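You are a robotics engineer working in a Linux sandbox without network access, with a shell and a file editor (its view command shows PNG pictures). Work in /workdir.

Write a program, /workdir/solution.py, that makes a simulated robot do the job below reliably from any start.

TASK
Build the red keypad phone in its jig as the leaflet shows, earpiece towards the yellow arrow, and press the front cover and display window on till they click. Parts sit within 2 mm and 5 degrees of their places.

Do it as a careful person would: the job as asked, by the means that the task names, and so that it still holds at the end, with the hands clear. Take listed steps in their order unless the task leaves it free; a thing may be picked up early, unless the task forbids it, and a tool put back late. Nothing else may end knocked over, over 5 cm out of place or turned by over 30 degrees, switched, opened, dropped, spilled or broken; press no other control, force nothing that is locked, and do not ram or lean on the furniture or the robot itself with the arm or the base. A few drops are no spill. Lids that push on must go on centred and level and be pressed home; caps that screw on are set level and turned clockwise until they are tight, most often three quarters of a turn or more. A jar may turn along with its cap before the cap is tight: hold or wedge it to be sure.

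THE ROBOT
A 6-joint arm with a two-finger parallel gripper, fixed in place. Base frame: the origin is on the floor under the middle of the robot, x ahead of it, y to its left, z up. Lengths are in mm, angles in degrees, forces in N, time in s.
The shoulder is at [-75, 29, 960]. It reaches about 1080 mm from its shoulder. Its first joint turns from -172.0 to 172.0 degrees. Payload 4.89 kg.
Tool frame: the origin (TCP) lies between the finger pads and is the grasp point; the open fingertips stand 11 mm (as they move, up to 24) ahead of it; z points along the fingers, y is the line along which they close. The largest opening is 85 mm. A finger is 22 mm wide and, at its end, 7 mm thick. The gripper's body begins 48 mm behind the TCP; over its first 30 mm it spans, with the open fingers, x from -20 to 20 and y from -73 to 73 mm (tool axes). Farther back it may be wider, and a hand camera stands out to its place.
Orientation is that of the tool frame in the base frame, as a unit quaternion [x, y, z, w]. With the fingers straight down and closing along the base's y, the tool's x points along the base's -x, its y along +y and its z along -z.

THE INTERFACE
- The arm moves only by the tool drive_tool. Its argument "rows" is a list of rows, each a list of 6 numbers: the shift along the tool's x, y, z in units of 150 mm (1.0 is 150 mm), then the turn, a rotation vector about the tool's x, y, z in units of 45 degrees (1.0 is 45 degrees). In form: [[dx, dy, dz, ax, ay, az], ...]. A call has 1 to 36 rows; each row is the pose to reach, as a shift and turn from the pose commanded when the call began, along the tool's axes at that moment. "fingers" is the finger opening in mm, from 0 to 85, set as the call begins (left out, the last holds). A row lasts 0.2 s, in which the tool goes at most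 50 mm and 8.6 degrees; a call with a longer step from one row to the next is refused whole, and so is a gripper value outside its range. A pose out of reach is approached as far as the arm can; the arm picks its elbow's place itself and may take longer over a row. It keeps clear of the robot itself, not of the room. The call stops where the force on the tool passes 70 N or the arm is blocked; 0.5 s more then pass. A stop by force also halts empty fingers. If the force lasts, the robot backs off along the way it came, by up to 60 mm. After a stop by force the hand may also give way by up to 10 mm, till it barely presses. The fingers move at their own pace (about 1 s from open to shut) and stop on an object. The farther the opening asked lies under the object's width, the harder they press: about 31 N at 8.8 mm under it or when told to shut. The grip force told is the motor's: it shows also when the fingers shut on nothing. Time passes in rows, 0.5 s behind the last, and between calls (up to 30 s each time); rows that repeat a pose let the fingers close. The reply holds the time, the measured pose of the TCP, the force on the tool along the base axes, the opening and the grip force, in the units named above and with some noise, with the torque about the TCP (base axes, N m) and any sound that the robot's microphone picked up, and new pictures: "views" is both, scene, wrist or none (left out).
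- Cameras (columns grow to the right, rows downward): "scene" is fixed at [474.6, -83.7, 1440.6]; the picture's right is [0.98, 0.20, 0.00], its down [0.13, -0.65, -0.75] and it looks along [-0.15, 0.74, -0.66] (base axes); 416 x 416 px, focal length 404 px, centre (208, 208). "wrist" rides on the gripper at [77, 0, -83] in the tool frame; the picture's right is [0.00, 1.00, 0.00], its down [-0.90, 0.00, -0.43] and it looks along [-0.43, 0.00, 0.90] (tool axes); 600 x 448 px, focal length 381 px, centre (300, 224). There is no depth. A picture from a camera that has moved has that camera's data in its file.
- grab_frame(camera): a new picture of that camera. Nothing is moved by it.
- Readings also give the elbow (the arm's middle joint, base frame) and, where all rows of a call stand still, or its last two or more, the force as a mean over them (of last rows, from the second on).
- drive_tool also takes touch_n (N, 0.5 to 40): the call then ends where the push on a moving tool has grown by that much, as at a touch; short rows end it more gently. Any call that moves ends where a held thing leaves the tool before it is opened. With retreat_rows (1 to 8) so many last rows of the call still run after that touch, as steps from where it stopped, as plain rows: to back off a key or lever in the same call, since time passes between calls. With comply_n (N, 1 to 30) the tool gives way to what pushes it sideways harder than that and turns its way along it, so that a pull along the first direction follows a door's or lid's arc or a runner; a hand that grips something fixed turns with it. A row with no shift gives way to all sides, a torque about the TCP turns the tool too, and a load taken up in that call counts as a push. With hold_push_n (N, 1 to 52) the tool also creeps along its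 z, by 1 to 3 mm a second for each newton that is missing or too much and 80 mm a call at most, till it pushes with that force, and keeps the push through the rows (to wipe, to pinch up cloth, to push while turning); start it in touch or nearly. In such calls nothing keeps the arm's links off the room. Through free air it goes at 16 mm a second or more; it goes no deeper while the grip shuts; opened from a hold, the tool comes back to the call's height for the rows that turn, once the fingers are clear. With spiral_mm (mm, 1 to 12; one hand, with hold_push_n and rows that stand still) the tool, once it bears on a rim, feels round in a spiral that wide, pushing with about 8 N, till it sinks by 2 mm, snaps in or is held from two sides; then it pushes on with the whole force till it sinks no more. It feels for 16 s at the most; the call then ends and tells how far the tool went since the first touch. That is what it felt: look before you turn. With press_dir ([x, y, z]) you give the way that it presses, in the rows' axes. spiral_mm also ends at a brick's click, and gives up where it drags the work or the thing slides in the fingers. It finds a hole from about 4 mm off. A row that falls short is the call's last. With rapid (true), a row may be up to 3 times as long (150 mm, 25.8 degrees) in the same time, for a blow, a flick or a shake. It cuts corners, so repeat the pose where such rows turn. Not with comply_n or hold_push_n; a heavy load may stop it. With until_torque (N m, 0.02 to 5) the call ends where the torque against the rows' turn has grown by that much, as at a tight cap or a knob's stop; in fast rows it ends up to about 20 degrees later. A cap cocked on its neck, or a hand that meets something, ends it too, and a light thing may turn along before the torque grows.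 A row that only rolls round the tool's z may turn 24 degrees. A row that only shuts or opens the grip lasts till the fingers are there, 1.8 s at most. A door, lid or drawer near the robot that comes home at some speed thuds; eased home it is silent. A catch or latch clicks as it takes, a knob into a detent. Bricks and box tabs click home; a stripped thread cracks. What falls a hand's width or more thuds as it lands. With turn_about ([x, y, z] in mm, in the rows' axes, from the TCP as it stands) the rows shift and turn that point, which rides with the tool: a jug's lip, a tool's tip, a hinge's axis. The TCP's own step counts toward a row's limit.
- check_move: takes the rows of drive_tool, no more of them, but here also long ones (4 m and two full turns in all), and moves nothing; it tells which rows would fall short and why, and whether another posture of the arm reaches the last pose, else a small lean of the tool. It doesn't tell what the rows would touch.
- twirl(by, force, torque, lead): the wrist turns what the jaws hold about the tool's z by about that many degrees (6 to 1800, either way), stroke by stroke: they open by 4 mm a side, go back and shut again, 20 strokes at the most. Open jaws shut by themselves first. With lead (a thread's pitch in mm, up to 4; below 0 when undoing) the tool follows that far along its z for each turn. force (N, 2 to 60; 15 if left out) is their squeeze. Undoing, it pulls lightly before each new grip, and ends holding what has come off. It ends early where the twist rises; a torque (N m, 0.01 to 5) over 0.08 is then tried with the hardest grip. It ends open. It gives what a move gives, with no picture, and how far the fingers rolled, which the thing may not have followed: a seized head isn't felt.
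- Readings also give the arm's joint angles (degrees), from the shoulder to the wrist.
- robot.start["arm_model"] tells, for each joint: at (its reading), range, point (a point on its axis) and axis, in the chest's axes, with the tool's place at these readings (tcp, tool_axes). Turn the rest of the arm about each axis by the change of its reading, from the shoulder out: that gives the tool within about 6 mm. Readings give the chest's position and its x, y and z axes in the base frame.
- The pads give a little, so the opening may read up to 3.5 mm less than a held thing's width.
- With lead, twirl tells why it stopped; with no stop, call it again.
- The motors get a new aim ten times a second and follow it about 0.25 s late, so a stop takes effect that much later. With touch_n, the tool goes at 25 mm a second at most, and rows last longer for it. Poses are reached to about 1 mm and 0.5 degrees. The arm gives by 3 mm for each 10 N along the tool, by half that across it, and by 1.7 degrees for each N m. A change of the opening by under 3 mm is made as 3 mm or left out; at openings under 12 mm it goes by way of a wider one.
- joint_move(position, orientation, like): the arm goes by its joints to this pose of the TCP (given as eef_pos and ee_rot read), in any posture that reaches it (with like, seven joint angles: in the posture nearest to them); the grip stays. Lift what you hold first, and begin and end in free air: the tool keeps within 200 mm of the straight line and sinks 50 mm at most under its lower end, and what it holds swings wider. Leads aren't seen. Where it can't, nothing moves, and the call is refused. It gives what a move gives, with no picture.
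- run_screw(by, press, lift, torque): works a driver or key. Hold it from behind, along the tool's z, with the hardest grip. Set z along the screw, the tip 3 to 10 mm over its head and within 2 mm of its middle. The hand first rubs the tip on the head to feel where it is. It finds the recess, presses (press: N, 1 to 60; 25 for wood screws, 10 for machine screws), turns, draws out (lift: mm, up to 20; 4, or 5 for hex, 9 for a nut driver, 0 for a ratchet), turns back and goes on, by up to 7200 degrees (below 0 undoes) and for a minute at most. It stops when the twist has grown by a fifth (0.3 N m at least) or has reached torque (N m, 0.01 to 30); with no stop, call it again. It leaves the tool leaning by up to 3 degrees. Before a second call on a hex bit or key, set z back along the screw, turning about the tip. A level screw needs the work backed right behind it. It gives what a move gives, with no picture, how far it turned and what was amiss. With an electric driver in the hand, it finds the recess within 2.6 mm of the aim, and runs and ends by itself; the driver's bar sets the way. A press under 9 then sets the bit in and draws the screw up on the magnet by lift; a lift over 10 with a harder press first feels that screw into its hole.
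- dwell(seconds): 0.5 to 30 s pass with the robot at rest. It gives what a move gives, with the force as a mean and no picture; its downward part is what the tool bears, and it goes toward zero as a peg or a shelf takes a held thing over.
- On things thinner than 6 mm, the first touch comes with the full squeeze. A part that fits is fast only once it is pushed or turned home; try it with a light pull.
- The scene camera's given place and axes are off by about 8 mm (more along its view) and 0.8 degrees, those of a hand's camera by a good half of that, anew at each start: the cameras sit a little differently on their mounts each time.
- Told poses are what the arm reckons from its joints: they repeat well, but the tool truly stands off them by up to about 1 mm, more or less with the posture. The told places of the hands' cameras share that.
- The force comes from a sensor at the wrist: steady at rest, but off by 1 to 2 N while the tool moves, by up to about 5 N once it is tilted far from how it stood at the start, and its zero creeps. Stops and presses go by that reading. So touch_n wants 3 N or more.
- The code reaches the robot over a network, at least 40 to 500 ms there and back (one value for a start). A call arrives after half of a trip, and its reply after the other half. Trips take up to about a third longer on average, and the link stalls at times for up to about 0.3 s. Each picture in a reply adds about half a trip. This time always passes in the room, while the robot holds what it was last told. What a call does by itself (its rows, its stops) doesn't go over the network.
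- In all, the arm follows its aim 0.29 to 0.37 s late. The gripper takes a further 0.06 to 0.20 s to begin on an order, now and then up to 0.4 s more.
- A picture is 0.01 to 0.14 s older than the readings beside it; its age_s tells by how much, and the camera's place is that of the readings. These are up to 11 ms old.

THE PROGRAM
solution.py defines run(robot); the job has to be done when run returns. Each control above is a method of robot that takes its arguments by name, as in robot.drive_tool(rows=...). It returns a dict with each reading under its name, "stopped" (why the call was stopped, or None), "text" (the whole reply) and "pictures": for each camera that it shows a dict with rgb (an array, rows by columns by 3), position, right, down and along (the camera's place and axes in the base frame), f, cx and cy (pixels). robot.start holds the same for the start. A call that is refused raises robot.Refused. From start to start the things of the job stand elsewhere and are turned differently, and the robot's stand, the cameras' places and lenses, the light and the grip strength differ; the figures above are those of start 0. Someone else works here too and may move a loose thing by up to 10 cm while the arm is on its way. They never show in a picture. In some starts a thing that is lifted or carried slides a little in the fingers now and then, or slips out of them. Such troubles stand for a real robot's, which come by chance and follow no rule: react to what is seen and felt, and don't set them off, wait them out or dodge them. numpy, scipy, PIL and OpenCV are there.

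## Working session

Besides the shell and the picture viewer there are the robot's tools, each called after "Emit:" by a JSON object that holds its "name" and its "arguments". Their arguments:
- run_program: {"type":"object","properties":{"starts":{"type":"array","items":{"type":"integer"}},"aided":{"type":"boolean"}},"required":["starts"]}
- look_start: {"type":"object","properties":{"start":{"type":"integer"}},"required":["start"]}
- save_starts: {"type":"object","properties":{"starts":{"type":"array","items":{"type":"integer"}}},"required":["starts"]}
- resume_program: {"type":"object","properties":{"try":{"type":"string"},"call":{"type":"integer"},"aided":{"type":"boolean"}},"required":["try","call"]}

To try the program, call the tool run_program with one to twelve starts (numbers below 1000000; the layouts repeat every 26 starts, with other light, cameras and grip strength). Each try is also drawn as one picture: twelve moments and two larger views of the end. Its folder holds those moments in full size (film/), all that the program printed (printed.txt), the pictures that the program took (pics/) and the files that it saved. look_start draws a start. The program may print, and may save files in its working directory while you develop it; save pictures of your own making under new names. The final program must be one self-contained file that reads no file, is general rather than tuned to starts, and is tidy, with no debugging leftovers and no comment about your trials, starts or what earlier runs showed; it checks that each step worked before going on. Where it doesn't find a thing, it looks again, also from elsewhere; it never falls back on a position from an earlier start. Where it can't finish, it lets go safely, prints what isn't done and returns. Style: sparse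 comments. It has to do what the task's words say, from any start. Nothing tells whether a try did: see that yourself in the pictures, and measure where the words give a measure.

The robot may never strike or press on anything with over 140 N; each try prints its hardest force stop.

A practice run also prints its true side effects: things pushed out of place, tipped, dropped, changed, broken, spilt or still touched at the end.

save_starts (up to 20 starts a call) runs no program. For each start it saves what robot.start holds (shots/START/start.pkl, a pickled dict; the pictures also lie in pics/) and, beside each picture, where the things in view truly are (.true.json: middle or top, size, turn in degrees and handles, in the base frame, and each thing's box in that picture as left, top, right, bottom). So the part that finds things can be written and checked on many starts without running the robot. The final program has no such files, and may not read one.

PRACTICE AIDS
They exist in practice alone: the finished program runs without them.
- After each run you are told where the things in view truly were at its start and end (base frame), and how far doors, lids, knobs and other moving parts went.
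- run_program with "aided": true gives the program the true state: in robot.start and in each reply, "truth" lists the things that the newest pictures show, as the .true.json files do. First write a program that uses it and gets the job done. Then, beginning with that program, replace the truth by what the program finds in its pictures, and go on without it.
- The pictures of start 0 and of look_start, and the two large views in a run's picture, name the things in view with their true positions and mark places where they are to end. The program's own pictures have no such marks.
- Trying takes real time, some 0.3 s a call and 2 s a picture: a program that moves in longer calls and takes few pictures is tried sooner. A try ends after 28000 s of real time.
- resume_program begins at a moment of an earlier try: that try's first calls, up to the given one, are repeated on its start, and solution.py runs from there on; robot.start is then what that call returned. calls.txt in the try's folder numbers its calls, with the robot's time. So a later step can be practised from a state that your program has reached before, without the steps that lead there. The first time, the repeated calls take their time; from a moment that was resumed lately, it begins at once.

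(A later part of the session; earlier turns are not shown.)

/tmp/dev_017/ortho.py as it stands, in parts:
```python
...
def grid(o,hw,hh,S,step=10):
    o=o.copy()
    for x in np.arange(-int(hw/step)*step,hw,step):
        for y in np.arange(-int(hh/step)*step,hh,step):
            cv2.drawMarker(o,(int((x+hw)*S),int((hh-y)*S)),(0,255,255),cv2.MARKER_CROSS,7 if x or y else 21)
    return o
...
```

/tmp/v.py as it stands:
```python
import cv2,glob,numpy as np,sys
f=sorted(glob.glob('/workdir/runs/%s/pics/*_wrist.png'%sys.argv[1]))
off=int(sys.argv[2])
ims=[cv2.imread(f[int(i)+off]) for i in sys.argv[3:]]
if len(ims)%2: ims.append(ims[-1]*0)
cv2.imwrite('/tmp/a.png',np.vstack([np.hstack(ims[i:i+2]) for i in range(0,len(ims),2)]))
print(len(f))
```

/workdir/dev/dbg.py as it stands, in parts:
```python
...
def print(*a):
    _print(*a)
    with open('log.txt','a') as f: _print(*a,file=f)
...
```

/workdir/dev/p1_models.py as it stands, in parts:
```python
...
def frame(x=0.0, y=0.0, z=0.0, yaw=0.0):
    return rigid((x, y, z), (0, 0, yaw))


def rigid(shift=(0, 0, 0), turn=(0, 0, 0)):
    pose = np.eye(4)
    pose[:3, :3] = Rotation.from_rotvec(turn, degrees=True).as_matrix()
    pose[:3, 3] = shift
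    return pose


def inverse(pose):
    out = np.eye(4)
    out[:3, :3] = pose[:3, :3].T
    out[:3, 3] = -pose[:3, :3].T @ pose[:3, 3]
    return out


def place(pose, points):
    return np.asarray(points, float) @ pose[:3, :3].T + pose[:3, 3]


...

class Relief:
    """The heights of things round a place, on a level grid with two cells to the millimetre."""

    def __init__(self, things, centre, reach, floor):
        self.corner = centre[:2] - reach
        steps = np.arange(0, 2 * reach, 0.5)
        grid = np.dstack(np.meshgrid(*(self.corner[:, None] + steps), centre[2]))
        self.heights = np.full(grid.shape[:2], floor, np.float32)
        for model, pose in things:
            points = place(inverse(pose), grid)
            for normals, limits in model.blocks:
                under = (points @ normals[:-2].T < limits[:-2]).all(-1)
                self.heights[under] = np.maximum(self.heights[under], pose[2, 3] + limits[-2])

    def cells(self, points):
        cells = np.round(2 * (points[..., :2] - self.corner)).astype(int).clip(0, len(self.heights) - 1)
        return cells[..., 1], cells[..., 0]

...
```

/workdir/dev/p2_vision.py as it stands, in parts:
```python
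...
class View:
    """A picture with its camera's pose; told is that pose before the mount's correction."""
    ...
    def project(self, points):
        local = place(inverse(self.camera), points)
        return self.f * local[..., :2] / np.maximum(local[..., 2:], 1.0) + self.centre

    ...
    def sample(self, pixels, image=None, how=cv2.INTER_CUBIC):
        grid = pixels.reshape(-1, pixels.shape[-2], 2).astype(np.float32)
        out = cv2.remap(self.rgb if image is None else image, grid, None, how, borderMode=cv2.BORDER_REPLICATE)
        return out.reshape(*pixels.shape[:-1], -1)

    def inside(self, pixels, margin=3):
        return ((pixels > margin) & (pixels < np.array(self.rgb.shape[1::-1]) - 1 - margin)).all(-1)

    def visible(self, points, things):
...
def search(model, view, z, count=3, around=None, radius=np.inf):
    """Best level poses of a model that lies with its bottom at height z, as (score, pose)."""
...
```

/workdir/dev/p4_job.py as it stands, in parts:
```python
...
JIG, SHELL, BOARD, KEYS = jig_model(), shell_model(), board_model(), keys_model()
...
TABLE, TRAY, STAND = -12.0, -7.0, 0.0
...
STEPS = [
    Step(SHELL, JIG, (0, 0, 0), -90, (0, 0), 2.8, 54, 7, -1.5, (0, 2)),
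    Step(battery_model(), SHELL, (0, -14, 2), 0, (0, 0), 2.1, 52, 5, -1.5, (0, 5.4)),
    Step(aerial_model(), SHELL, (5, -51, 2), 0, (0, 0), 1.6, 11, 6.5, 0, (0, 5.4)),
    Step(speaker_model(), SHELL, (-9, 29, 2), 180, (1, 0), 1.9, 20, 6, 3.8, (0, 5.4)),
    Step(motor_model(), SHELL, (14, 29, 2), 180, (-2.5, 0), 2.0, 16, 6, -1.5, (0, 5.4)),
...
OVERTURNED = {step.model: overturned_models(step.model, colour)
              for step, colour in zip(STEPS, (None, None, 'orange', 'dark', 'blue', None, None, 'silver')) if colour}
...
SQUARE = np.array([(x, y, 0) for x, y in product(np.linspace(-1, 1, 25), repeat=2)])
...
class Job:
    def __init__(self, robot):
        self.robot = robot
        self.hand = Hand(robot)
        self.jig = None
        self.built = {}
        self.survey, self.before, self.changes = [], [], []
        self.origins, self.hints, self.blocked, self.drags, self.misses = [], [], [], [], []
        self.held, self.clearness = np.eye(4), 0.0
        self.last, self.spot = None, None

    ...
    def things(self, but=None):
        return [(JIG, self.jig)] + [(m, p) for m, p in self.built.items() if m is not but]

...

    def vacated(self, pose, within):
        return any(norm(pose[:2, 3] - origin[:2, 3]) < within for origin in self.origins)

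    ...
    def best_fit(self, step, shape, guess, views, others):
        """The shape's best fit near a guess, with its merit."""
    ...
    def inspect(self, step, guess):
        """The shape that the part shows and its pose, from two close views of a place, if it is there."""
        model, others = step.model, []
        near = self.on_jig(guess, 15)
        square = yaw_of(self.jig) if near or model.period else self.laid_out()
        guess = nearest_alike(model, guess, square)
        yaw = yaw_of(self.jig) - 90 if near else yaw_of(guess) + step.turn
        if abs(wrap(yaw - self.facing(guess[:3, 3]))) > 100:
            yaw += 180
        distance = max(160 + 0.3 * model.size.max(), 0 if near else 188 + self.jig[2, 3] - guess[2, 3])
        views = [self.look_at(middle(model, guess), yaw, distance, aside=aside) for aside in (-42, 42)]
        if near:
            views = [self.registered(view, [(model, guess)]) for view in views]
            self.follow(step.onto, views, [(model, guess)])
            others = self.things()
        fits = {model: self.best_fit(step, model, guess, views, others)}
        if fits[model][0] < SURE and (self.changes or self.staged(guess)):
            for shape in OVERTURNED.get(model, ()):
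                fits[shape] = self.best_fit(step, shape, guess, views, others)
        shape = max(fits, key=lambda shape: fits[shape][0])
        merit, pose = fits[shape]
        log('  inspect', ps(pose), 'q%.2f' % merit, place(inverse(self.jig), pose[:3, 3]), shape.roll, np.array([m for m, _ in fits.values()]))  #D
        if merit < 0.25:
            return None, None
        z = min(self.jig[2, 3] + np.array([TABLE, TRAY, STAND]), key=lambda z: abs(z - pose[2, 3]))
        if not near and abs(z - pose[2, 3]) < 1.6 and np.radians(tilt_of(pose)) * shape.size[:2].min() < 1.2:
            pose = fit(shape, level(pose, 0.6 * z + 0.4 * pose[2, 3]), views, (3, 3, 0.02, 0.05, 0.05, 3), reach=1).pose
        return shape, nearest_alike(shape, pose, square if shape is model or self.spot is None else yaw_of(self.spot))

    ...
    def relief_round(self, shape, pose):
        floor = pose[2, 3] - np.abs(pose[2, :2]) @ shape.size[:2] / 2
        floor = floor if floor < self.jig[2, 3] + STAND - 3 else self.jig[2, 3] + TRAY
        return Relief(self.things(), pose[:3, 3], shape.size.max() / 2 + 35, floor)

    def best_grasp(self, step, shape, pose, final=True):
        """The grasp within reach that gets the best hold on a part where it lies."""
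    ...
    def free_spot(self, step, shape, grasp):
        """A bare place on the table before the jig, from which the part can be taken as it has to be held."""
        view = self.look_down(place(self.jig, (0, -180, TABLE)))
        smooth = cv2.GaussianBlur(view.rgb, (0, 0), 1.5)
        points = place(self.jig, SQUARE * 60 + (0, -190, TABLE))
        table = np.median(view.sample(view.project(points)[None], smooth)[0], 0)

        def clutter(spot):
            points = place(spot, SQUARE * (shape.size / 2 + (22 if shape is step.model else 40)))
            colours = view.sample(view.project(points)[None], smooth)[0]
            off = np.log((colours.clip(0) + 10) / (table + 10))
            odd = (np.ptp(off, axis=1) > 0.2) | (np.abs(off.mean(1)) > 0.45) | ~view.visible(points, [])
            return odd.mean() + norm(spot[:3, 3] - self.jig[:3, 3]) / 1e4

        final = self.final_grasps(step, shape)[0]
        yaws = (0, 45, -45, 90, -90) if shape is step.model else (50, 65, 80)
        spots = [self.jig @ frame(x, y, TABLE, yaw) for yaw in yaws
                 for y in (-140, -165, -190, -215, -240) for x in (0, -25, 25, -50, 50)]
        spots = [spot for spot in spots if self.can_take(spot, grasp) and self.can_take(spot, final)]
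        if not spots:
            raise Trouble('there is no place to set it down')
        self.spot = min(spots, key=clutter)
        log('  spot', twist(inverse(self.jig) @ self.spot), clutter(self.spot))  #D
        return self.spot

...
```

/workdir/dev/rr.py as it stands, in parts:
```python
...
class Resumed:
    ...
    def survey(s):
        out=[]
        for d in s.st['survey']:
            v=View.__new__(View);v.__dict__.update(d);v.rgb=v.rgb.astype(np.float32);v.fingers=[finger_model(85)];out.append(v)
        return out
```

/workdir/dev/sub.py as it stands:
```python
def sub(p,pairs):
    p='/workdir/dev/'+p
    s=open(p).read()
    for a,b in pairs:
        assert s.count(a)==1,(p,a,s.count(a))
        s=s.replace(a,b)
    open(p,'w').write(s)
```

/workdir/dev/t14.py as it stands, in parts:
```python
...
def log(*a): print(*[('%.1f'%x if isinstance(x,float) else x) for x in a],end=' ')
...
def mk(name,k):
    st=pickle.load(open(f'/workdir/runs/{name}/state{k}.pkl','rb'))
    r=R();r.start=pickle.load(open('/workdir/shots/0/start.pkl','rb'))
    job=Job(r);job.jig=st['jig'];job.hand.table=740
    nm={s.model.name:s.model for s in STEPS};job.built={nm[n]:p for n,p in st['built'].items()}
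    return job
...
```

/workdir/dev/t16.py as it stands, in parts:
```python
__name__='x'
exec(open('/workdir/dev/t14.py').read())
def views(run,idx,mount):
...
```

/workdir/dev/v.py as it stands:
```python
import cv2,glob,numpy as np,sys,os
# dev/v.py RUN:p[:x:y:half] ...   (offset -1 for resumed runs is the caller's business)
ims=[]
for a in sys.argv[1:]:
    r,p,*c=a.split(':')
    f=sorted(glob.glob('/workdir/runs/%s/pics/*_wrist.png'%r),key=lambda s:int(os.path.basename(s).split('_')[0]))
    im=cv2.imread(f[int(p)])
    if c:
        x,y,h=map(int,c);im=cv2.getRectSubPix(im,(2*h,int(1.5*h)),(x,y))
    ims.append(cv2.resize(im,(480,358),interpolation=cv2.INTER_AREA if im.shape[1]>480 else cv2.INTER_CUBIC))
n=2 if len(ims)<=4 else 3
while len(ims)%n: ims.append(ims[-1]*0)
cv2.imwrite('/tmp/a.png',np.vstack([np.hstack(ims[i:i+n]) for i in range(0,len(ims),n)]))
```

```bash
cd /workdir; sed -n '/== shaker/,$p' runs/039_start32/log.txt | grep -v -E "base|reg |hits" | cut -c1-170 | head -150
```

```text
c198 p70 == shaker motor
c209 p75   inspect [ 595.47  388.45  751.85 |  0.81 -0.32  -44.74] q0.49 [286.69 -53.37   0.02] None [0.49]
c209 p75   grasp [ -2.5    0.   -26.32] yaw 180.00 16 0 True 11 3.40 4.85
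c211 p76   before [ 0.08  0.07 -0.    0.   -0.   -0.28] s0.65 c0.74 v1.00
c213 p76   at False high 0.09
c215 p77   gripped 16.00 20.00 [ 0.02 -0.01  0.1  -0.01  0.06  0.04] s0.51 c0.31 v0.75
c216 p77   DROP [77.37  8.53 22.07 18.15 12.62 -4.87]
shaker motor: it slipped on purpose
c218 p77   TROUBLE [ 488.00  572.20  799.70 | 17.29 -13.37  132.21]
c225 p79   inspect [ 492.57  559.15  739.93 |  2.57  1.47    1.84] q0.30 [ 93.14  -5.86 -12.08] None [0.3]
c225 p79   grasp [ -0.8   -0.   -26.89] yaw 180.00 16 4 True 6 3.00 4.70
c228 p80   before [-0.26  0.16 -0.   -0.    0.    0.22] s0.63 c0.82 v1.00
c230 p80   at True high 4.58
shaker motor: something is in the way of the fingers
c230 p80   TROUBLE [ 491.50  559.20  771.50 | -0.14 -3.90 -177.48]
c236 p82   inspect [ 493.28  558.76  739.47 | -1.14 -1.66    1.72] q0.43 [ 93.91  -5.64 -12.54] None [0.43]
c236 p82   grasp [ -0.     2.14 -24.9 ] yaw 90.00 9.00 0 False 11 5.00 3.71
c238 p83   spot [   0. -140.  -12.   -0.   -0.   45.] 0.01
c241 p84   before [-0.05 -0.02 -0.    0.    0.01 -0.21] s0.66 c0.58 v1.00
c243 p84   at True high 11.56
shaker motor: something is in the way of the fingers
c243 p84   TROUBLE [ 492.90  557.00  776.30 | -0.00  0.16   92.27]
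c256 p89   inspect [ 493.20  558.86  739.81 | -0.63 -1.07    1.96] q0.41 [ 93.79  -5.62 -12.2 ] None [0.41]
c256 p89   grasp [ -0.8    0.   -26.81] yaw 180.00 16 4 True 3 3.20 3.32
c258 p90   before [-0.28  0.11 -0.   -0.01 -0.03  0.38] s0.65 c0.77 v1.00
c260 p90   at True high 2.71
shaker motor: something is in the way of the fingers
c260 p90   TROUBLE [ 492.40  558.90  769.50 | -0.03 -4.01 -177.48]
c266 p92   inspect [ 492.52  558.97  740.43 | -0.70 -1.26    2.00] q0.34 [ 93.22  -6.03 -11.57] None [0.34]
c266 p92   grasp [ -0.     5.63 -27.19] yaw 90.00 9.00 20 False 11 3.80 3.09
c266 p92   drag [ 0. 15. -0.] [ 492.52  559.05  769.81 |  0.00 -0.00  -45.13]
c270 p92   dragged [10.98 11.35 -0.81] [-0.1, -1.3, 3.0]
c276 p94   inspect [ 503.97  569.56  739.05 | -1.67 -1.23    1.77] q0.40 [ 93.8    9.56 -12.96] None [0.4]
c276 p94   grasp [  1.64   0.   -24.82] yaw 0.00 16.00 0 False 6 5.00 3.67
c278 p95   spot [   0. -140.  -12.    0.    0.    0.] 0.01
c281 p96   before [-0.32  0.07 -0.    0.    0.01 -0.44] s0.62 c0.49 v1.00
c283 p96   at True high 6.60
shaker motor: something is in the way of the fingers
c283 p96   TROUBLE [ 505.30  570.20  771.10 |  0.23  0.00    1.95]
c290 p98   inspect [ 503.08  569.56  740.34 | -1.76 -0.06    1.61] q0.37 [ 93.17   8.92 -11.67] None [0.37]
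c290 p98   grasp [ -0.8    0.   -26.73] yaw 180.00 16 4 True 11 3.20 3.70
c292 p99   before [ 0.14  0.05 -0.   -0.    0.01  0.59] s0.63 c0.84 v1.00
c294 p99   at True high 2.18
shaker motor: something is in the way of the fingers
c294 p99   TROUBLE [ 502.50  570.20  769.10 | -0.14 -3.90 -177.25]
c300 p101   inspect [ 503.46  569.59  739.74 | -1.56 -0.49    1.75] q0.40 [ 93.42   9.22 -12.27] None [0.4]
c300 p101   grasp [ -0.     5.63 -27.19] yaw 90.00 9.00 20 False 11 3.80 3.25
c300 p101   drag [15.    0.    0.01] [ 503.31  569.70  769.54 |  0.00 -0.00  -45.13]
c304 p101   dragged [ 10.79 -10.9   -0.44] [-0.5, 0.2, -0.4]
c310 p103   inspect [ 509.38  563.57  739.63 |  0.82 -0.95    0.67] q0.38 [101.86   9.16 -12.37] None [0.38]
c310 p103   grasp [ -0.8    0.   -26.63] yaw 180.00 16 4 True 11 3.40 3.48
c312 p104   before [ 0.17  0.25 -0.   -0.    0.01 -0.25] s0.67 c0.75 v1.00
c314 p104   at True high 4.56
shaker motor: something is in the way of the fingers
c314 p104   TROUBLE [ 508.60  563.60  771.10 | -0.33 -4.01 -179.55]
c320 p106   inspect [ 509.47  563.52  739.99 | -1.37 -1.24   -0.10] q0.40 [101.96   9.19 -12.01] None [0.4]
c320 p106   grasp [ -0.    -4.07 -26.98] yaw 90.00 9.00 -16 False 11 4.00 3.24
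c322 p107   spot [   0. -140.  -12.   -0.   -0.   45.] 0.01
c325 p108   before [-0.21  0.01 -0.   -0.03  0.   -0.4 ] s0.68 c0.59 v1.00
c327 p108   at True high 2.06
shaker motor: something is in the way of the fingers
c327 p108   TROUBLE [ 509.00  567.80  769.10 |  0.09 16.17   89.90]
c333 p110   inspect [ 509.43  563.60  739.74 | -1.36 -1.12    0.12] q0.37 [101.87   9.23 -12.26] None [0.37]
c333 p110   grasp [ -0.    11.18 -26.7 ] yaw 90.00 9.00 36 False 11 3.00 2.84
c333 p110   drag [15.    0.    0.01] [ 509.23  563.68  769.53 |  0.00 -0.00  -45.13]
c337 p110   dragged [10.27 -9.78 -0.53] [-1.8, 0.9, 2.8]
c343 p112   inspect [ 518.50  554.53  739.77 | -1.75 -0.27   -0.91] q0.40 [114.7    9.25 -12.22] None [0.4]
c343 p112   grasp [ -0.8    0.   -26.63] yaw 180.00 16 4 True 11 3.40 3.95
c345 p113   before [ 0.16 -0.15 -0.    0.    0.   -0.09] s0.65 c0.85 v1.00
c347 p113   at True high 2.60
shaker motor: something is in the way of the fingers
c347 p113   TROUBLE [ 517.60  555.00  769.20 |  0.10 -4.01  179.66]
c353 p115   inspect [ 518.41  554.69  739.59 | -1.34 -0.93   -1.18] q0.42 [114.52   9.3  -12.4 ] None [0.42]
c353 p115   grasp [ -0.    -5.63 -27.19] yaw 90.00 9.00 -20 False 11 3.80 2.96
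c355 p116   spot [   0. -140.  -12.   -0.   -0.   45.] 0.01
c358 p117   before [ 0.38 -0.6   0.   -0.05  0.01  0.39] s0.65 c0.56 v1.00
c360 p117   at True high 2.12
shaker motor: something is in the way of the fingers
c360 p117   TROUBLE [ 518.40  560.00  769.20 |  0.01 19.87   89.92]
c366 p119   inspect [ 518.67  554.12  739.50 | -2.17 -0.49   -1.05] q0.41 [115.11   9.08 -12.49] None [0.41]
c366 p119   grasp [ -0.     5.63 -27.19] yaw 90.00 9.00 20 False 6 3.80 2.85
c366 p119   drag [ 10.61 -10.61   0.01] [ 518.45  554.28  769.44 |  0.00 -0.00  -45.13]
c370 p119   dragged [  0.15 -14.78  -0.34] [-0.6, 1.3, 2.2]
c376 p121   inspect [ 518.33  540.89  739.83 |  0.64 -0.53   -0.15] q0.37 [124.24  -0.49 -12.15] None [0.37]
c376 p121   grasp [ -0.8    0.   -26.63] yaw 180.00 16 4 True 6 3.40 3.61
c378 p122   before [ 0.09  0.04 -0.   -0.   -0.02 -0.11] s0.65 c0.80 v1.00
c380 p122   at True high 2.88
shaker motor: something is in the way of the fingers
c380 p122   TROUBLE [ 517.40  541.20  769.50 |  0.21 -4.13  179.43]
c386 p124   inspect [ 518.15  540.70  740.17 | -1.11 -0.75   -0.65] q0.40 [124.26  -0.75 -11.81] None [0.4]
c390 p126   inspect [ 549.21  501.40  744.56 |  0.30 -0.20  -43.53] q0.49 [174.02  -6.46  -7.37] None [0.49]
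c390 p126   grasp [ -0.   18.9 -23.5] yaw 90.00 54.00 0 False 11 5.00 3.94
c392 p127   spot [  25. -140.  -12.   -0.    0.   90.] 0.01
c395 p128   before [-0.13  0.36  0.08 -0.28 -0.   -0.01] s0.62 c0.89 v0.94
c398 p128   at False high -0.32
c400 p129   gripped 54.00 20.60 [-0.03  0.03 -0.28  0.06 -0.03 -0.07] s0.60 c0.84 v0.87
c409 p131   inspect [ 518.54  540.79  739.83 | -1.43 -1.74   -0.55] q0.30 [124.47  -0.41 -12.15] None [0.3]
c409 p131   grasp [ -2.5    0.   -26.32] yaw 180.00 16 0 True 11 3.40 4.86
c411 p132   before [ 0.35 -0.04  0.   -0.   -0.    0.31] s0.63 c0.82 v1.00
c413 p132   at True high 2.09
shaker motor: something is in the way of the fingers
c413 p132   TROUBLE [ 516.60  540.50  768.40 | -0.23 -0.00 -179.54]
c419 p134   inspect [ 518.40  540.62  740.07 | -1.56 -1.47   -0.95] q0.40 [124.49  -0.63 -11.91] None [0.4]
c419 p134   grasp [ -0.8    0.   -26.63] yaw 180.00 16 4 True 11 3.40 3.90
c421 p135   before [-0.14  0.07 -0.    0.    0.01 -0.05] s0.66 c0.81 v1.00
c423 p135   at True high 2.59
shaker motor: something is in the way of the fingers
c423 p135   TROUBLE [ 517.80  540.70  769.30 |  0.11 -4.36  179.89]
c435 p140   inspect [ 518.53  540.78  739.58 | -0.37 -1.64   -0.75] q0.38 [124.47  -0.43 -12.4 ] None [0.38]
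c435 p140   grasp [ -0.     0.37 -26.65] yaw 90.00 9.00 12 False 11 4.00 3.63
c437 p141   spot [ -50. -190.  -12.   -0.   -0.   45.] 0.02
c440 p142   before [-0.06  0.02  0.   -0.02  0.    0.36] s0.70 c0.69 v1.00
c442 p142   at True high 3.96
shaker motor: something is in the way of the fingers
c442 p142   TROUBLE [ 518.30  540.70  770.50 |  0.19 -11.78   89.53]
c448 p144   inspect [ 518.30  540.78  740.02 | -1.30 -1.34   -0.84] q0.36 [124.3   -0.59 -11.96] None [0.36]
c448 p144   grasp [ -0.     5.63 -27.19] yaw 90.00 9.00 20 False 11 3.80 2.93
c448 p144   drag [ 0. 15. -0.] [ 518.17  540.89  769.65 |  0.00 -0.00  -45.13]
c452 p144   dragged [10.83 10.31 -0.55] [-1.4, -0.5, 2.8]
c458 p146   inspect [ 529.12  551.12  740.00 | -1.52 -1.83   -0.95] q0.41 [124.61  14.38 -11.98] None [0.41]
c458 p146   grasp [ -2.5    0.   -26.32] yaw 180.00 16 0 True 11 3.40 4.33
c460 p147   before [-0.22  0.13 -0.   -0.    0.02  0.03] s0.65 c0.83 v1.00
c462 p147   at True high 2.22
shaker motor: something is in the way of the fingers
c462 p147   TROUBLE [ 526.00  551.30  768.60 | -0.23  0.00  179.66]
c468 p149   inspect [ 529.09  551.06  739.79 | -1.16 -2.29   -0.87] q0.42 [124.63  14.31 -12.19] None [0.42]
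c468 p149   grasp [ -0.8    0.   -26.63] yaw 180.00 16 4 True 11 3.40 3.35
c470 p150   before [ 0.1   0.11 -0.    0.   -0.02  0.28] s0.67 c0.81 v1.00
c472 p150   at True high 2.70
shaker motor: something is in the way of the fingers
c472 p150   TROUBLE [ 528.00  551.20  769.30 | -0.01 -4.24  179.66]
c478 p152   inspect [ 528.73  551.17  740.29 | -1.19 -0.55   -0.81] q0.38 [124.3   14.13 -11.69] None [0.38]
c478 p152   grasp [ -0.     5.63 -27.19] yaw 90.00 9.00 20 False 11 3.80 3.21
c478 p152   drag [15.    0.    0.01] [ 528.75  551.26  769.75 |  0.00 -0.00  -45.13]
c482 p152   dragged [ 10.45 -10.46  -0.75] [-1.4, 0.9, 2.7]
c488 p154   inspect [ 538.12  542.24  739.25 | -0.59 -2.92   -1.61] q0.42 [137.25  14.49 -12.72] None [0.42]
c488 p154   grasp [ -0.8    0.   -26.63] yaw 180.00 16 4 True 11 3.40 4.00
c490 p155   before [ 0.23  0.35 -0.   -0.    0.01 -0.37] s0.67 c0.82 v1.00
c492 p155   at True high 2.61
shaker motor: something is in the way of the fingers
c492 p155   TROUBLE [ 537.00  542.60  769.00 | -0.30 -4.01  178.04]
c498 p157   inspect [ 537.60  542.24  739.73 | -1.00 -1.14   -1.93] q0.41 [136.89  14.12 -12.24] None [0.41]
c498 p157   grasp [ -0.    -5.63 -27.19] yaw 90.00 9.00 -20 False 11 3.80 3.23
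c500 p158   spot [ -50. -190.  -12.   -0.   -0.   45.] 0.02
c503 p159   before [-0.06 -0.1   0.   -0.06  0.01 -0.03] s0.67 c0.59 v1.00
c505 p159   at True high 2.47
shaker motor: something is in the way of the fingers
c505 p159   TROUBLE [ 537.40  547.90  769.60 | -0.06 20.20   88.53]
c511 p161   inspect [ 537.85  542.36  739.76 | -1.47 -1.30   -2.23] q0.41 [136.98  14.38 -12.21] None [0.41]
c511 p161   grasp [ 11.5    0.   -24.82] yaw 0.00 16.00 0 False 11 4.80 2.96
```

View /workdir/runs/039_start32/film.png

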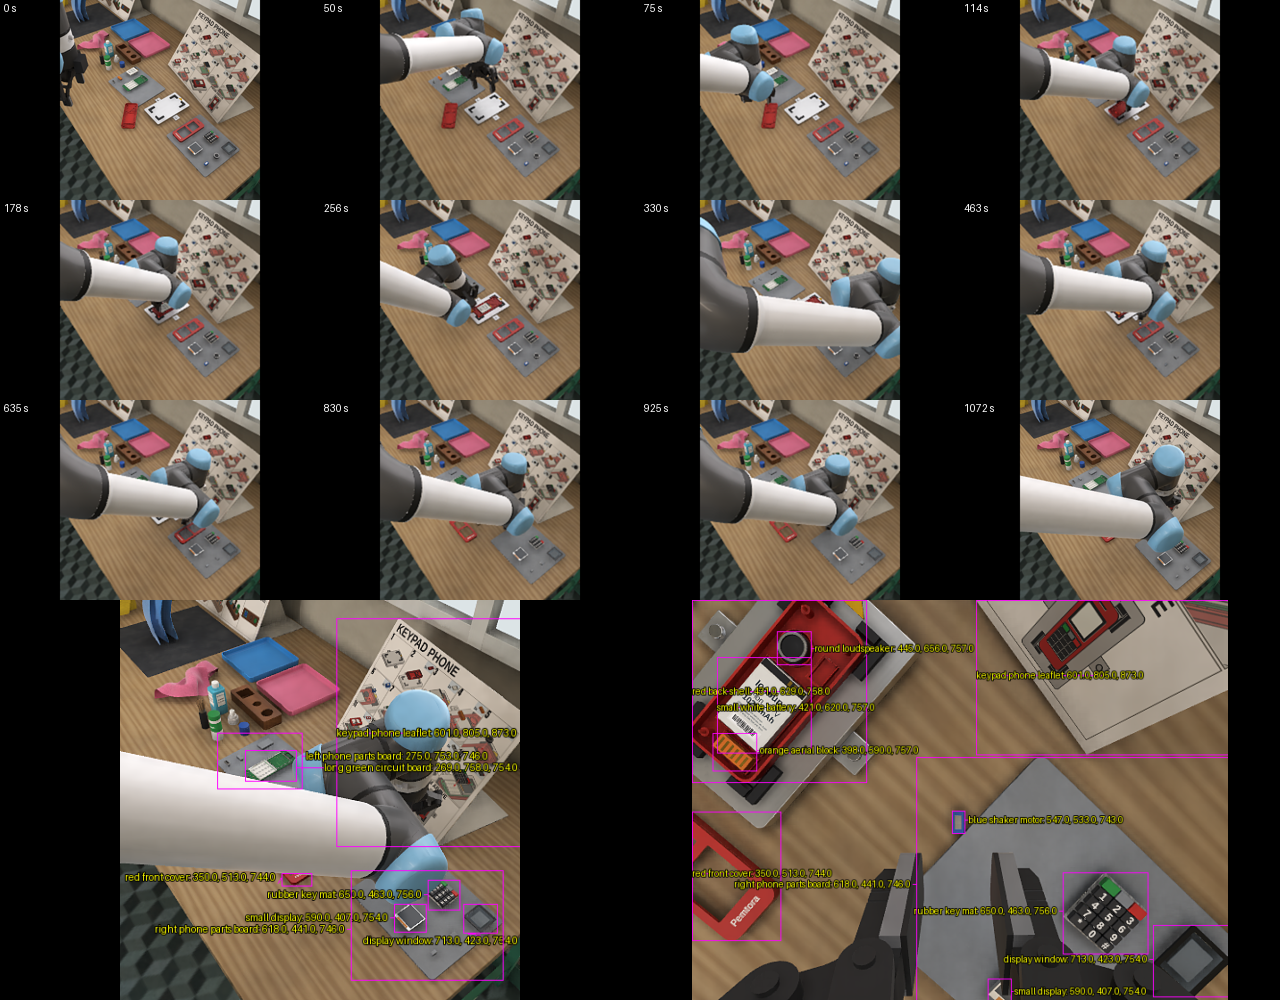

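```bash
cd /workdir && cat dev/t14.py | head -40; python dev/v.py 039_start32:78 039_start32:79 039_start32:80 039_start32:93 039_start32:112 039_start32:131
```

```text
exec(open('/workdir/dev/rl.py').read())
exec(open('/workdir/dev/p3_hand.py').read());exec(open('/workdir/dev/p4_job.py').read())
import time
np.set_printoptions(precision=1,suppress=True)
def log(*a): print(*[('%.1f'%x if isinstance(x,float) else x) for x in a],end=' ')
class R: pass
def mk(name,k):
    st=pickle.load(open(f'/workdir/runs/{name}/state{k}.pkl','rb'))
    r=R();r.start=pickle.load(open('/workdir/shots/0/start.pkl','rb'))
    job=Job(r);job.jig=st['jig'];job.hand.table=740
    nm={s.model.name:s.model for s in STEPS};job.built={nm[n]:p for n,p in st['built'].items()}
    return job
def case(name,k,x,y,z,yaw,roll=None,tilt=(0,0,0),n=1):
    job=mk(name,k);step=STEPS[k];shape=step.model if roll is None else OVERTURNED[step.model][roll]
    pose=job.jig@frame(x,y,z,yaw)@rigid(turn=tilt)
    for i in range(n):
        print(shape.name[:8],(x,y,z),end='');t=time.process_time()
        g=job.best_grasp(step,shape,pose);print('%.1fs'%(time.process_time()-t))
        p=place(pose@g.tool,finger_points(g.span,g.play));job.blocked.append(p[p[:,2]<p[:,2].min()+3])
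if __name__=='__main__':
  for k in range(11): case('023_start20',k,-200,-60,0 if k not in (0,9) else -7,5)
  case('024_start6',2,-61.9,-60.6,-12,81,n=4)
  case('024_start6',3,13,30.3,4.86,0,n=3)
  case('024_start6',3,3.7,49.45,2,0,0,n=2)
  case('024_start15',4,56.4,-26.5,-12,78,0,n=3)
  case('024_start9',5,-71.5,-5.8,-3.7,6,tilt=(-.5,-8.2,0),n=2)
  case('024_start9',5,-24,-139,-12,90,n=2)
```

View /tmp/a.png

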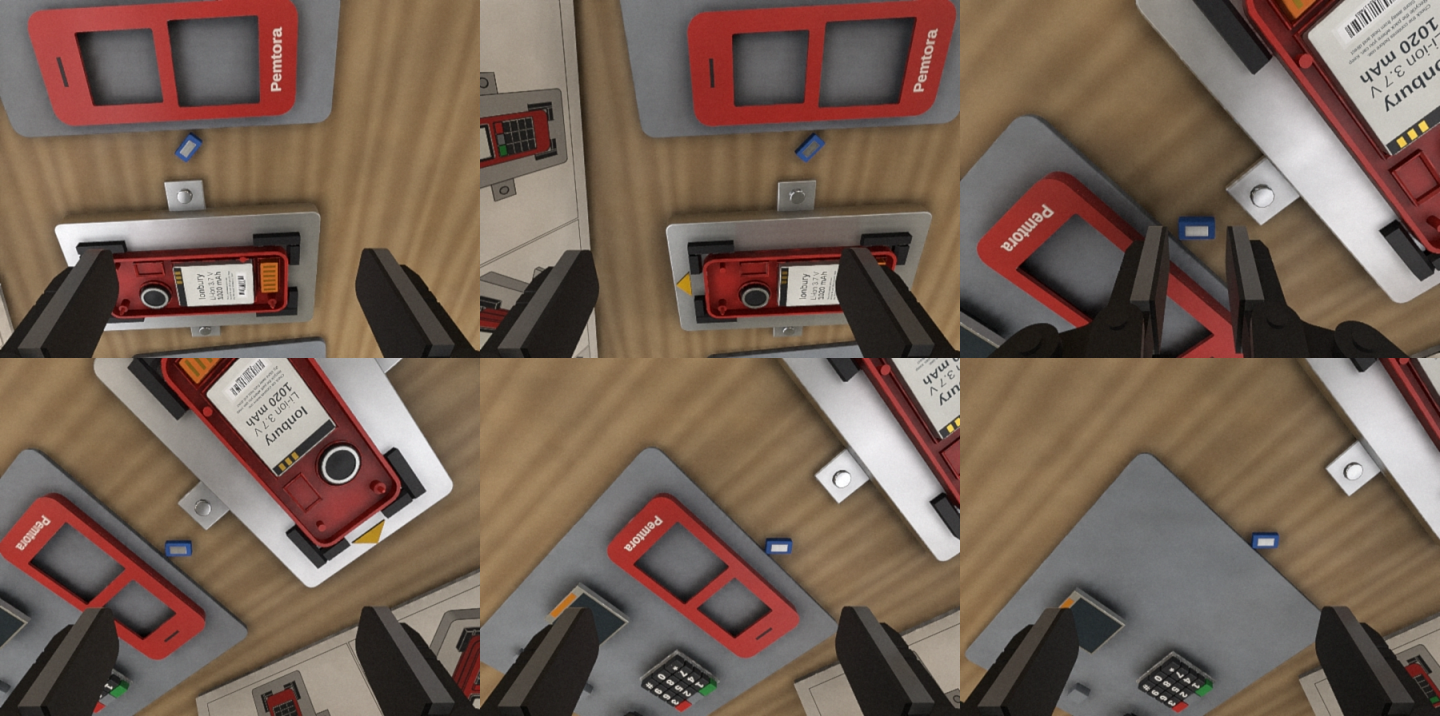

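```bash
cd /workdir && cat > /tmp/e.py <<'E'
exec(open('dev/sub.py').read())
sub('p1_models.py',[
("""        grid = np.dstack(np.meshgrid(*(self.corner[:, None] + steps), centre[2]))
        self.heights = np.full(grid.shape[:2], floor, np.float32)
        for model, pose in things:
            points = place(inverse(pose), grid)
""","""        self.grid = np.dstack(np.meshgrid(*(self.corner[:, None] + steps), floor))
        self.heights = self.grid[..., 2].astype(np.float32)
        for model, pose in things:
            points = place(inverse(pose), self.grid)
"""),
("""    def cells(self, points):
""","""    def add_unknown(self, views, things, shape, pose):
        \"\"\"Raises whatever the views show in another colour than the floor next to a part.\"\"\"
        points = (self.grid + (0, 0, 3)).reshape(-1, 3)
        close = (np.abs(place(inverse(pose), points)[:, :2]) < shape.size[:2] / 2 + 7).all(1)
        votes = np.zeros(len(points))
        for view in views:
            shown = view.visible(points, things + [(shape, pose)])
            if (shown & close).any():
                colours = view.smooth_colours(self.grid + (0, 0, 3)).reshape(-1, 3)
                votes += shown * np.where(unlike(colours, np.median(colours[shown & close], 0)), 1, -1)
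        odd = cv2.morphologyEx((votes > 0).astype(np.uint8).reshape(self.heights.shape), cv2.MORPH_OPEN, np.ones((7, 7)))
        inward = cv2.distanceTransform(odd, cv2.DIST_L2, 3) / 2
        self.heights = np.maximum(self.heights, self.grid[..., 2] + odd * np.minimum(6 + inward, 14)).astype(np.float32)

    def cells(self, points):
"""),
("""class Relief:
""","""def unlike(colours, usual):
    \"\"\"Which colours differ from a usual one by more than shade would make them.\"\"\"
    off = np.log((colours.clip(0) + 10) / (usual + 10))
    return (np.ptp(off, axis=1) > 0.2) | (np.abs(off.mean(1)) > 0.45)


class Relief:
"""),
])
sub('p2_vision.py',[
("""    def inside(self, pixels, margin=3):
""","""    def smooth_colours(self, points):
        return self.sample(self.project(points), cv2.GaussianBlur(self.rgb, (0, 0), 1.5))

    def inside(self, pixels, margin=3):
"""),
])
sub('p4_job.py',[
("""        smooth = cv2.GaussianBlur(view.rgb, (0, 0), 1.5)
        points = place(self.jig, SQUARE * 60 + (0, -190, TABLE))
        table = np.median(view.sample(view.project(points)[None], smooth)[0], 0)
""","""        table = np.median(view.smooth_colours(place(self.jig, SQUARE * 60 + (0, -190, TABLE))), 0)
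"""),
("""            colours = view.sample(view.project(points)[None], smooth)[0]
            off = np.log((colours.clip(0) + 10) / (table + 10))
            odd = (np.ptp(off, axis=1) > 0.2) | (np.abs(off.mean(1)) > 0.45) | ~view.visible(points, [])
""","""            odd = unlike(view.smooth_colours(points), table) | ~view.visible(points, [])
"""),
("""        floor = floor if floor < self.jig[2, 3] + STAND - 3 else self.jig[2, 3] + TRAY
        return Relief(self.things(), pose[:3, 3], shape.size.max() / 2 + 35, floor)
""","""        low = floor < self.jig[2, 3] + STAND - 3
        relief = Relief(self.things(), pose[:3, 3], shape.size.max() / 2 + 35, floor if low else self.jig[2, 3] + TRAY)
        if low and self.blocked:
            relief.add_unknown(self.close_views, self.things(), shape, pose)
        return relief
"""),
("""        fits = {model: self.best_fit(step, model, guess, views, others)}
""","""        self.close_views = views
        fits = {model: self.best_fit(step, model, guess, views, others)}
"""),
("self.survey, self.before, self.changes = [], [], []\n","self.survey, self.before, self.changes, self.close_views = [], [], [], []\n"),
])
E
python /tmp/e.py; cat dev/rl.py; cat > dev/t17.py <<'E'
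__name__='x'
exec(open('/workdir/dev/t14.py').read())
import glob,json,re,sys
def views(run,ps_,mount):
    fs_=sorted(glob.glob(f'/workdir/runs/{run}/pics/*_wrist.png'),key=lambda s:int(s.split('/')[-1].split('_')[0]))
    out=[]
    for p in ps_:
        f=fs_[p];j=json.load(open(f[:-4]+'.json'));j['rgb']=cv2.imread(f)[...,::-1];out.append(View(j,mount,85))
    return out
ims=[]
for a in sys.argv[1:]:
    run,k,p=a.split(':');k=int(k);p=int(p)
    l=[l for l in open(f'/workdir/runs/{run}/log.txt') if f' p{p} ' in l and 'inspect' in l][0]
    x,y,z,rx,ry,yaw=map(float,l.split('[')[1].split(']')[0].replace('|','').split())
    job=mk(run,k);st=pickle.load(open(f'/workdir/runs/{run}/state{k}.pkl','rb'))
    job.close_views=views(run,(p-1,p),st['mount'])
    roll=l.split(']')[2].split()[0]
    step=STEPS[k];shape=step.model if roll=='None' else [s for s in OVERTURNED[step.model] if s.roll==int(roll)][0]
    pose=frame(x,y,z,yaw)@rigid(turn=(rx,ry,0))
    job.blocked=[np.zeros((1,3))]
    t=time.process_time();r=job.relief_round(shape,pose);print(a,time.process_time()-t)
    job.best_grasp(step,shape,pose);print()
    h=((r.heights-r.heights.min())*12).clip(0,255).astype(np.uint8)
    c=job.close_views[0].smooth_colours(r.grid+(0,0,3)).clip(0,255).astype(np.uint8)[...,::-1]
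    ims.append(np.vstack([cv2.resize(c,(240,240)),cv2.resize(np.dstack([h]*3),(240,240))]))
while len(ims)%6: ims.append(ims[0]*0)
cv2.imwrite('/tmp/a.png',np.vstack([np.hstack(ims[i:i+6]) for i in range(0,len(ims),6)]))
E
for r in runs/039_start* runs/033_start* runs/024_start*; do python - $r <<'P'
import sys,re
k=-1
for l in open(sys.argv[1]+'/log.txt'):
    if ' == ' in l: k+=1;n=0
    if 'inspect' in l:
        n+=1
        m=re.search(r' p(\d+) .*q([\d.]+) \[(.*?)\] (\S+)',l)
        x,y,z=map(float,m[3].split())
        if n>1 and z<-4 and float(m[2])>=.25 and y>-120 and n<4: print('%s:%d:%s'%(sys.argv[1][5:],k,m[1]),(x,y,z),m[4])
P
done
```

```text
exec(open('/workdir/dev/lib.py').read())
import re
class Run:
    def __init__(s,name):
        s.d='/workdir/runs/'+name
        s.f=sorted(glob.glob(s.d+'/pics/*_wrist.png'))
        s.W=pickle.load(open(s.d+'/widths.pkl','rb'))
        s.st={int(re.findall(r'state(\d+)',f)[0]):pickle.load(open(f,'rb')) for f in glob.glob(s.d+'/state*.pkl')}
        s.mount=s.st[0]['mount'];s.jig=s.st[0]['jig']
    def view(s,p):
        j=json.load(open(s.f[p][:-4]+'.json'));j['rgb']=cv2.imread(s.f[p])[...,::-1]
        return View(j,s.mount,s.W[p-1])
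    def built(s,k):
        nm={m.name:m for m in M.values()}
        return [(M['jig'],s.jig)]+[(nm[n],p) for n,p in s.st[k]['built'].items()]
039_start28:7:137 (-76.81, 3.77, -10.96) None
039_start28:7:139 (-80.33, 5.14, -10.42) None
039_start28:10:199 (81.13, 35.38, -10.53) None
039_start29:4:77 (85.74, 16.93, -12.18) None
039_start29:7:111 (-82.9, 19.34, -12.69) None
039_start30:1:41 (-81.74, 0.27, -5.16) None
039_start30:5:117 (-93.81, 4.61, -7.28) None
039_start30:6:134 (77.32, -0.96, -7.79) None
039_start32:4:79 (93.14, -5.86, -12.08) None
039_start32:4:82 (93.91, -5.64, -12.54) None
039_start33:1:31 (-96.39, -10.29, -9.4) None
039_start33:2:54 (-66.91, -53.47, -11.91) 90
039_start33:6:156 (76.6, 11.3, -7.53) None
039_start35:4:114 (87.3, -7.43, -12.51) None
033_start27:1:36 (-3.13, -113.26, -11.99) None
033_start27:4:105 (80.6, -13.32, -11.93) None
033_start27:4:109 (80.29, -13.13, -12.28) None
033_start27:7:164 (-283.73, -78.85, -4.57) None
033_start31:2:46 (-68.62, -42.8, -11.9) None
033_start31:7:127 (-68.15, 17.43, -12.64) None
033_start31:7:131 (-68.13, 17.54, -12.96) None
033_start37:5:115 (-68.52, -0.36, -5.61) None
033_start37:5:118 (-68.71, -0.66, -5.37) None
033_start40:7:147 (-66.58, 20.51, -12.81) None
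033_start48:2:57 (-69.52, -53.98, -12.44) None
033_start48:3:73 (76.19, 33.31, -12.14) None
033_start48:5:105 (-92.8, -15.14, -7.86) None
024_start0:9:175 (65.9, -25.51, -5.45) None
024_start12:2:49 (-100.22, -87.24, -7.79) None
024_start6:1:31 (-104.61, -6.0, -7.36) None
024_start6:2:48 (-61.87, -60.54, -12.14) None
024_start6:2:52 (-61.87, -60.6, -11.95) None
```

```bash
cd /workdir && python dev/t17.py 039_start32:4:79 039_start32:4:94 039_start32:4:131 039_start28:7:137 039_start28:10:199 039_start29:4:77 039_start29:7:111 039_start33:1:31 039_start35:4:114 033_start27:7:164 033_start48:5:105 024_start12:2:49
```

```text
039_start32:4:79 1.339677639
  grasp [ -0.   -8.6 -26.2] yaw 90.0 9.0 8 False 3 4.2 3.3 
039_start32:4:94 1.2712830879999997
  grasp [  0.   -6.6 -27.5] yaw 90.0 9.0 16 False 6 3.4 3.2 
039_start32:4:131 1.2622861169999995
  grasp [  0.  -15.  -25.3] yaw 90.0 9.0 0 False 3 4.4 2.8 
039_start28:7:137 1.7416336599999998
  grasp [  4.9   0.  -25.7] yaw 180.0 8.0 44 False 11 1.6 -2.3 
039_start28:10:199 3.3378315510000007
  grasp [ -0.   12.9 -24. ] yaw 90.0 40.0 -8 False 3 2.2 0.9 
039_start29:4:77 1.2866523740000027
  grasp [ -2.5   0.  -26.3] yaw 180.0 16 0 True 11 3.4 4.9 
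039_start29:7:111 1.6017646899999995
  grasp [  2.2  -0.1 -25.5] yaw 0.0 8.0 0 False 3 3.0 3.4 
039_start33:1:31 2.4862910639999996
  grasp [  1.4   0.  -22.8] yaw -0.0 52 -4 True 11 3.4 4.8 
039_start35:4:114 1.2998600709999977
  grasp [ -2.5   0.  -26.3] yaw 180.0 16 0 True 11 3.4 4.9 
033_start27:7:164 1.6085679749999997
  grasp [ -5.   -0.  -27.3] yaw -0.0 8.0 -20 False 3 1.8 -1.0 
033_start48:5:105 8.754213629999995
  grasp [ -0.5   0.  -35.7] yaw -90.0 48 0 True 11 0.0 -11.5 
024_start12:2:49 1.2957194359999988
  grasp [  0.   0. -26.] yaw 0.0 11 0 True 11 3.8 5.0 
```

View /tmp/a.png

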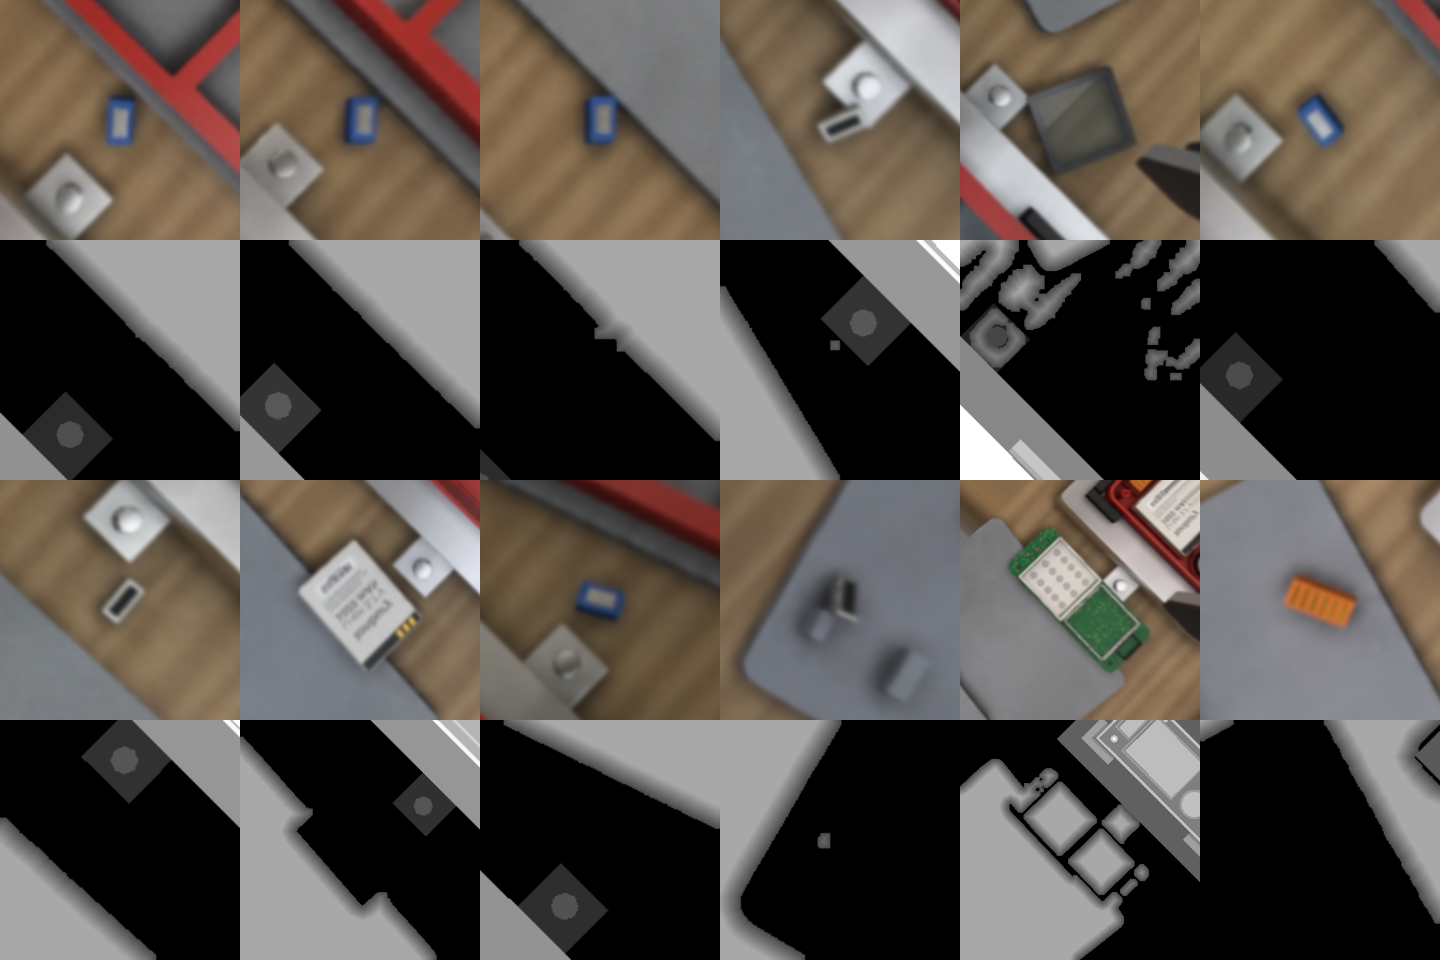

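```bash
cd /workdir && cat > /tmp/e.py <<'E'
exec(open('dev/sub.py').read())
import re
s=open('dev/p1_models.py').read()
a=s.index("    def add_unknown");b=s.index("    def cells(self")
s=s[:a]+'''    def lift(self, mask, height):
        """Raises the cells of a mask, without its specks and fringes, to a height."""
        mask = cv2.morphologyEx(mask.reshape(self.heights.shape).astype(np.uint8), cv2.MORPH_OPEN, np.ones((7, 7))) > 0
        self.heights[mask] = np.maximum(self.heights[mask], height)

'''+s[b:]
a=s.index("def unlike");b=s.index("class Relief")
s=s[:a]+s[b:]
open('dev/p1_models.py','w').write(s)
sub('p4_job.py',[
("""        table = np.median(view.smooth_colours(place(self.jig, SQUARE * 60 + (0, -190, TABLE))), 0)
""",""),
("""            odd = unlike(view.smooth_colours(points), table) | ~view.visible(points, [])
""","""            odd = ~(self.bare(view, points) & view.visible(points, []))
"""),
("""        if low and self.blocked:
            relief.add_unknown(self.close_views, self.things(), shape, pose)
""","""        if floor < self.hand.table + 3:
            points = relief.grid * (1, 1, 0) + (0, 0, self.hand.table + 1)
            votes = sum(view.visible(points.reshape(-1, 3), [(JIG, self.jig), (shape, pose)])
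                        * np.where(self.bare(view, points, 0.9), -1, 1).ravel() for view in self.close_views)
            relief.lift(votes > 0, self.jig[2, 3] + TRAY + 0.3)
"""),
("""    def vacated(self, pose, within):
""","""    def bare(self, view, points, shade=0.45):
        \"\"\"Whether a view shows the table's own colour at each point.\"\"\"
        table = np.median(self.survey[1].smooth_colours(place(self.jig, SQUARE * 90 + (0, -190, TABLE))), 0)
        off = np.log((view.smooth_colours(points).clip(0) + 10) / (table + 10))
        return (np.ptp(off, axis=-1) < 0.2) & (np.abs(off.mean(-1)) < shade)

    def vacated(self, pose, within):
"""),
])
s=open('dev/t17.py').read()
s=s.replace("    roll=","    job.survey=views(run,[int(x.split()[1][1:]) for x in open(f'/workdir/runs/{run}/log.txt') if '== back' in x][0]+np.arange(1,4),st['mount']);job.hand.table=job.jig[2,3]-12\n    roll=").replace("job.blocked=[np.zeros((1,3))]","")
open('dev/t17.py','w').write(s)
E
python /tmp/e.py;  python dev/t17.py 039_start32:4:79 039_start32:4:94 039_start32:4:131 039_start28:7:137 039_start28:10:199 039_start29:4:77 039_start29:7:111 039_start33:1:31 039_start35:4:114 033_start31:2:46 033_start48:3:73 033_start40:7:147
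```

```text
039_start32:4:79 0.7365414430000001
  grasp [ -0.   -8.2 -26.7] yaw 90.0 9.0 12 False 3 4.2 3.2 
039_start32:4:94 0.7589795339999998
  grasp [  0.   -6.6 -27. ] yaw 90.0 9.0 16 False 3 3.8 3.1 
039_start32:4:131 0.7512837129999994
  grasp [  0.  -15.  -25.3] yaw 90.0 9.0 0 False 3 4.4 2.8 
039_start28:7:137 0.7650412039999992
  grasp [ 12.3   0.  -26.3] yaw 180.0 8.0 40 False 11 1.6 -1.9 
039_start28:10:199 1.4700351690000009
  grasp [ -0.   -0.8 -22.7] yaw -90.0 40 2 True 3 3.0 4.6 
039_start29:4:77 0.6795899940000005
  grasp [ -2.5   0.  -26.3] yaw 180.0 16 0 True 11 3.4 4.9 
039_start29:7:111 0.6593931980000001
  grasp [  2.2  -0.1 -25.5] yaw 0.0 8.0 0 False 3 3.0 3.4 
039_start33:1:31 1.3268929980000017
  grasp [ -0.7   0.  -22.7] yaw 0.0 52 2 True 11 3.4 4.9 
039_start35:4:114 0.6739197959999998
  grasp [ -2.5   0.  -26.3] yaw 180.0 16 0 True 11 3.4 4.9 
033_start31:2:46 0.7724315419999996
  grasp [  0.   0. -26.] yaw 0.0 11 0 True 11 3.8 5.0 
033_start48:3:73 0.864577520000001
  grasp [  1.    0.  -26.1] yaw 180.0 20 0 True 6 3.4 4.9 
033_start40:7:147 0.6207724530000007
  grasp [ -0.4  -0.2 -28. ] yaw -0.0 8.0 -4 False 6 0.8 -6.9 
```

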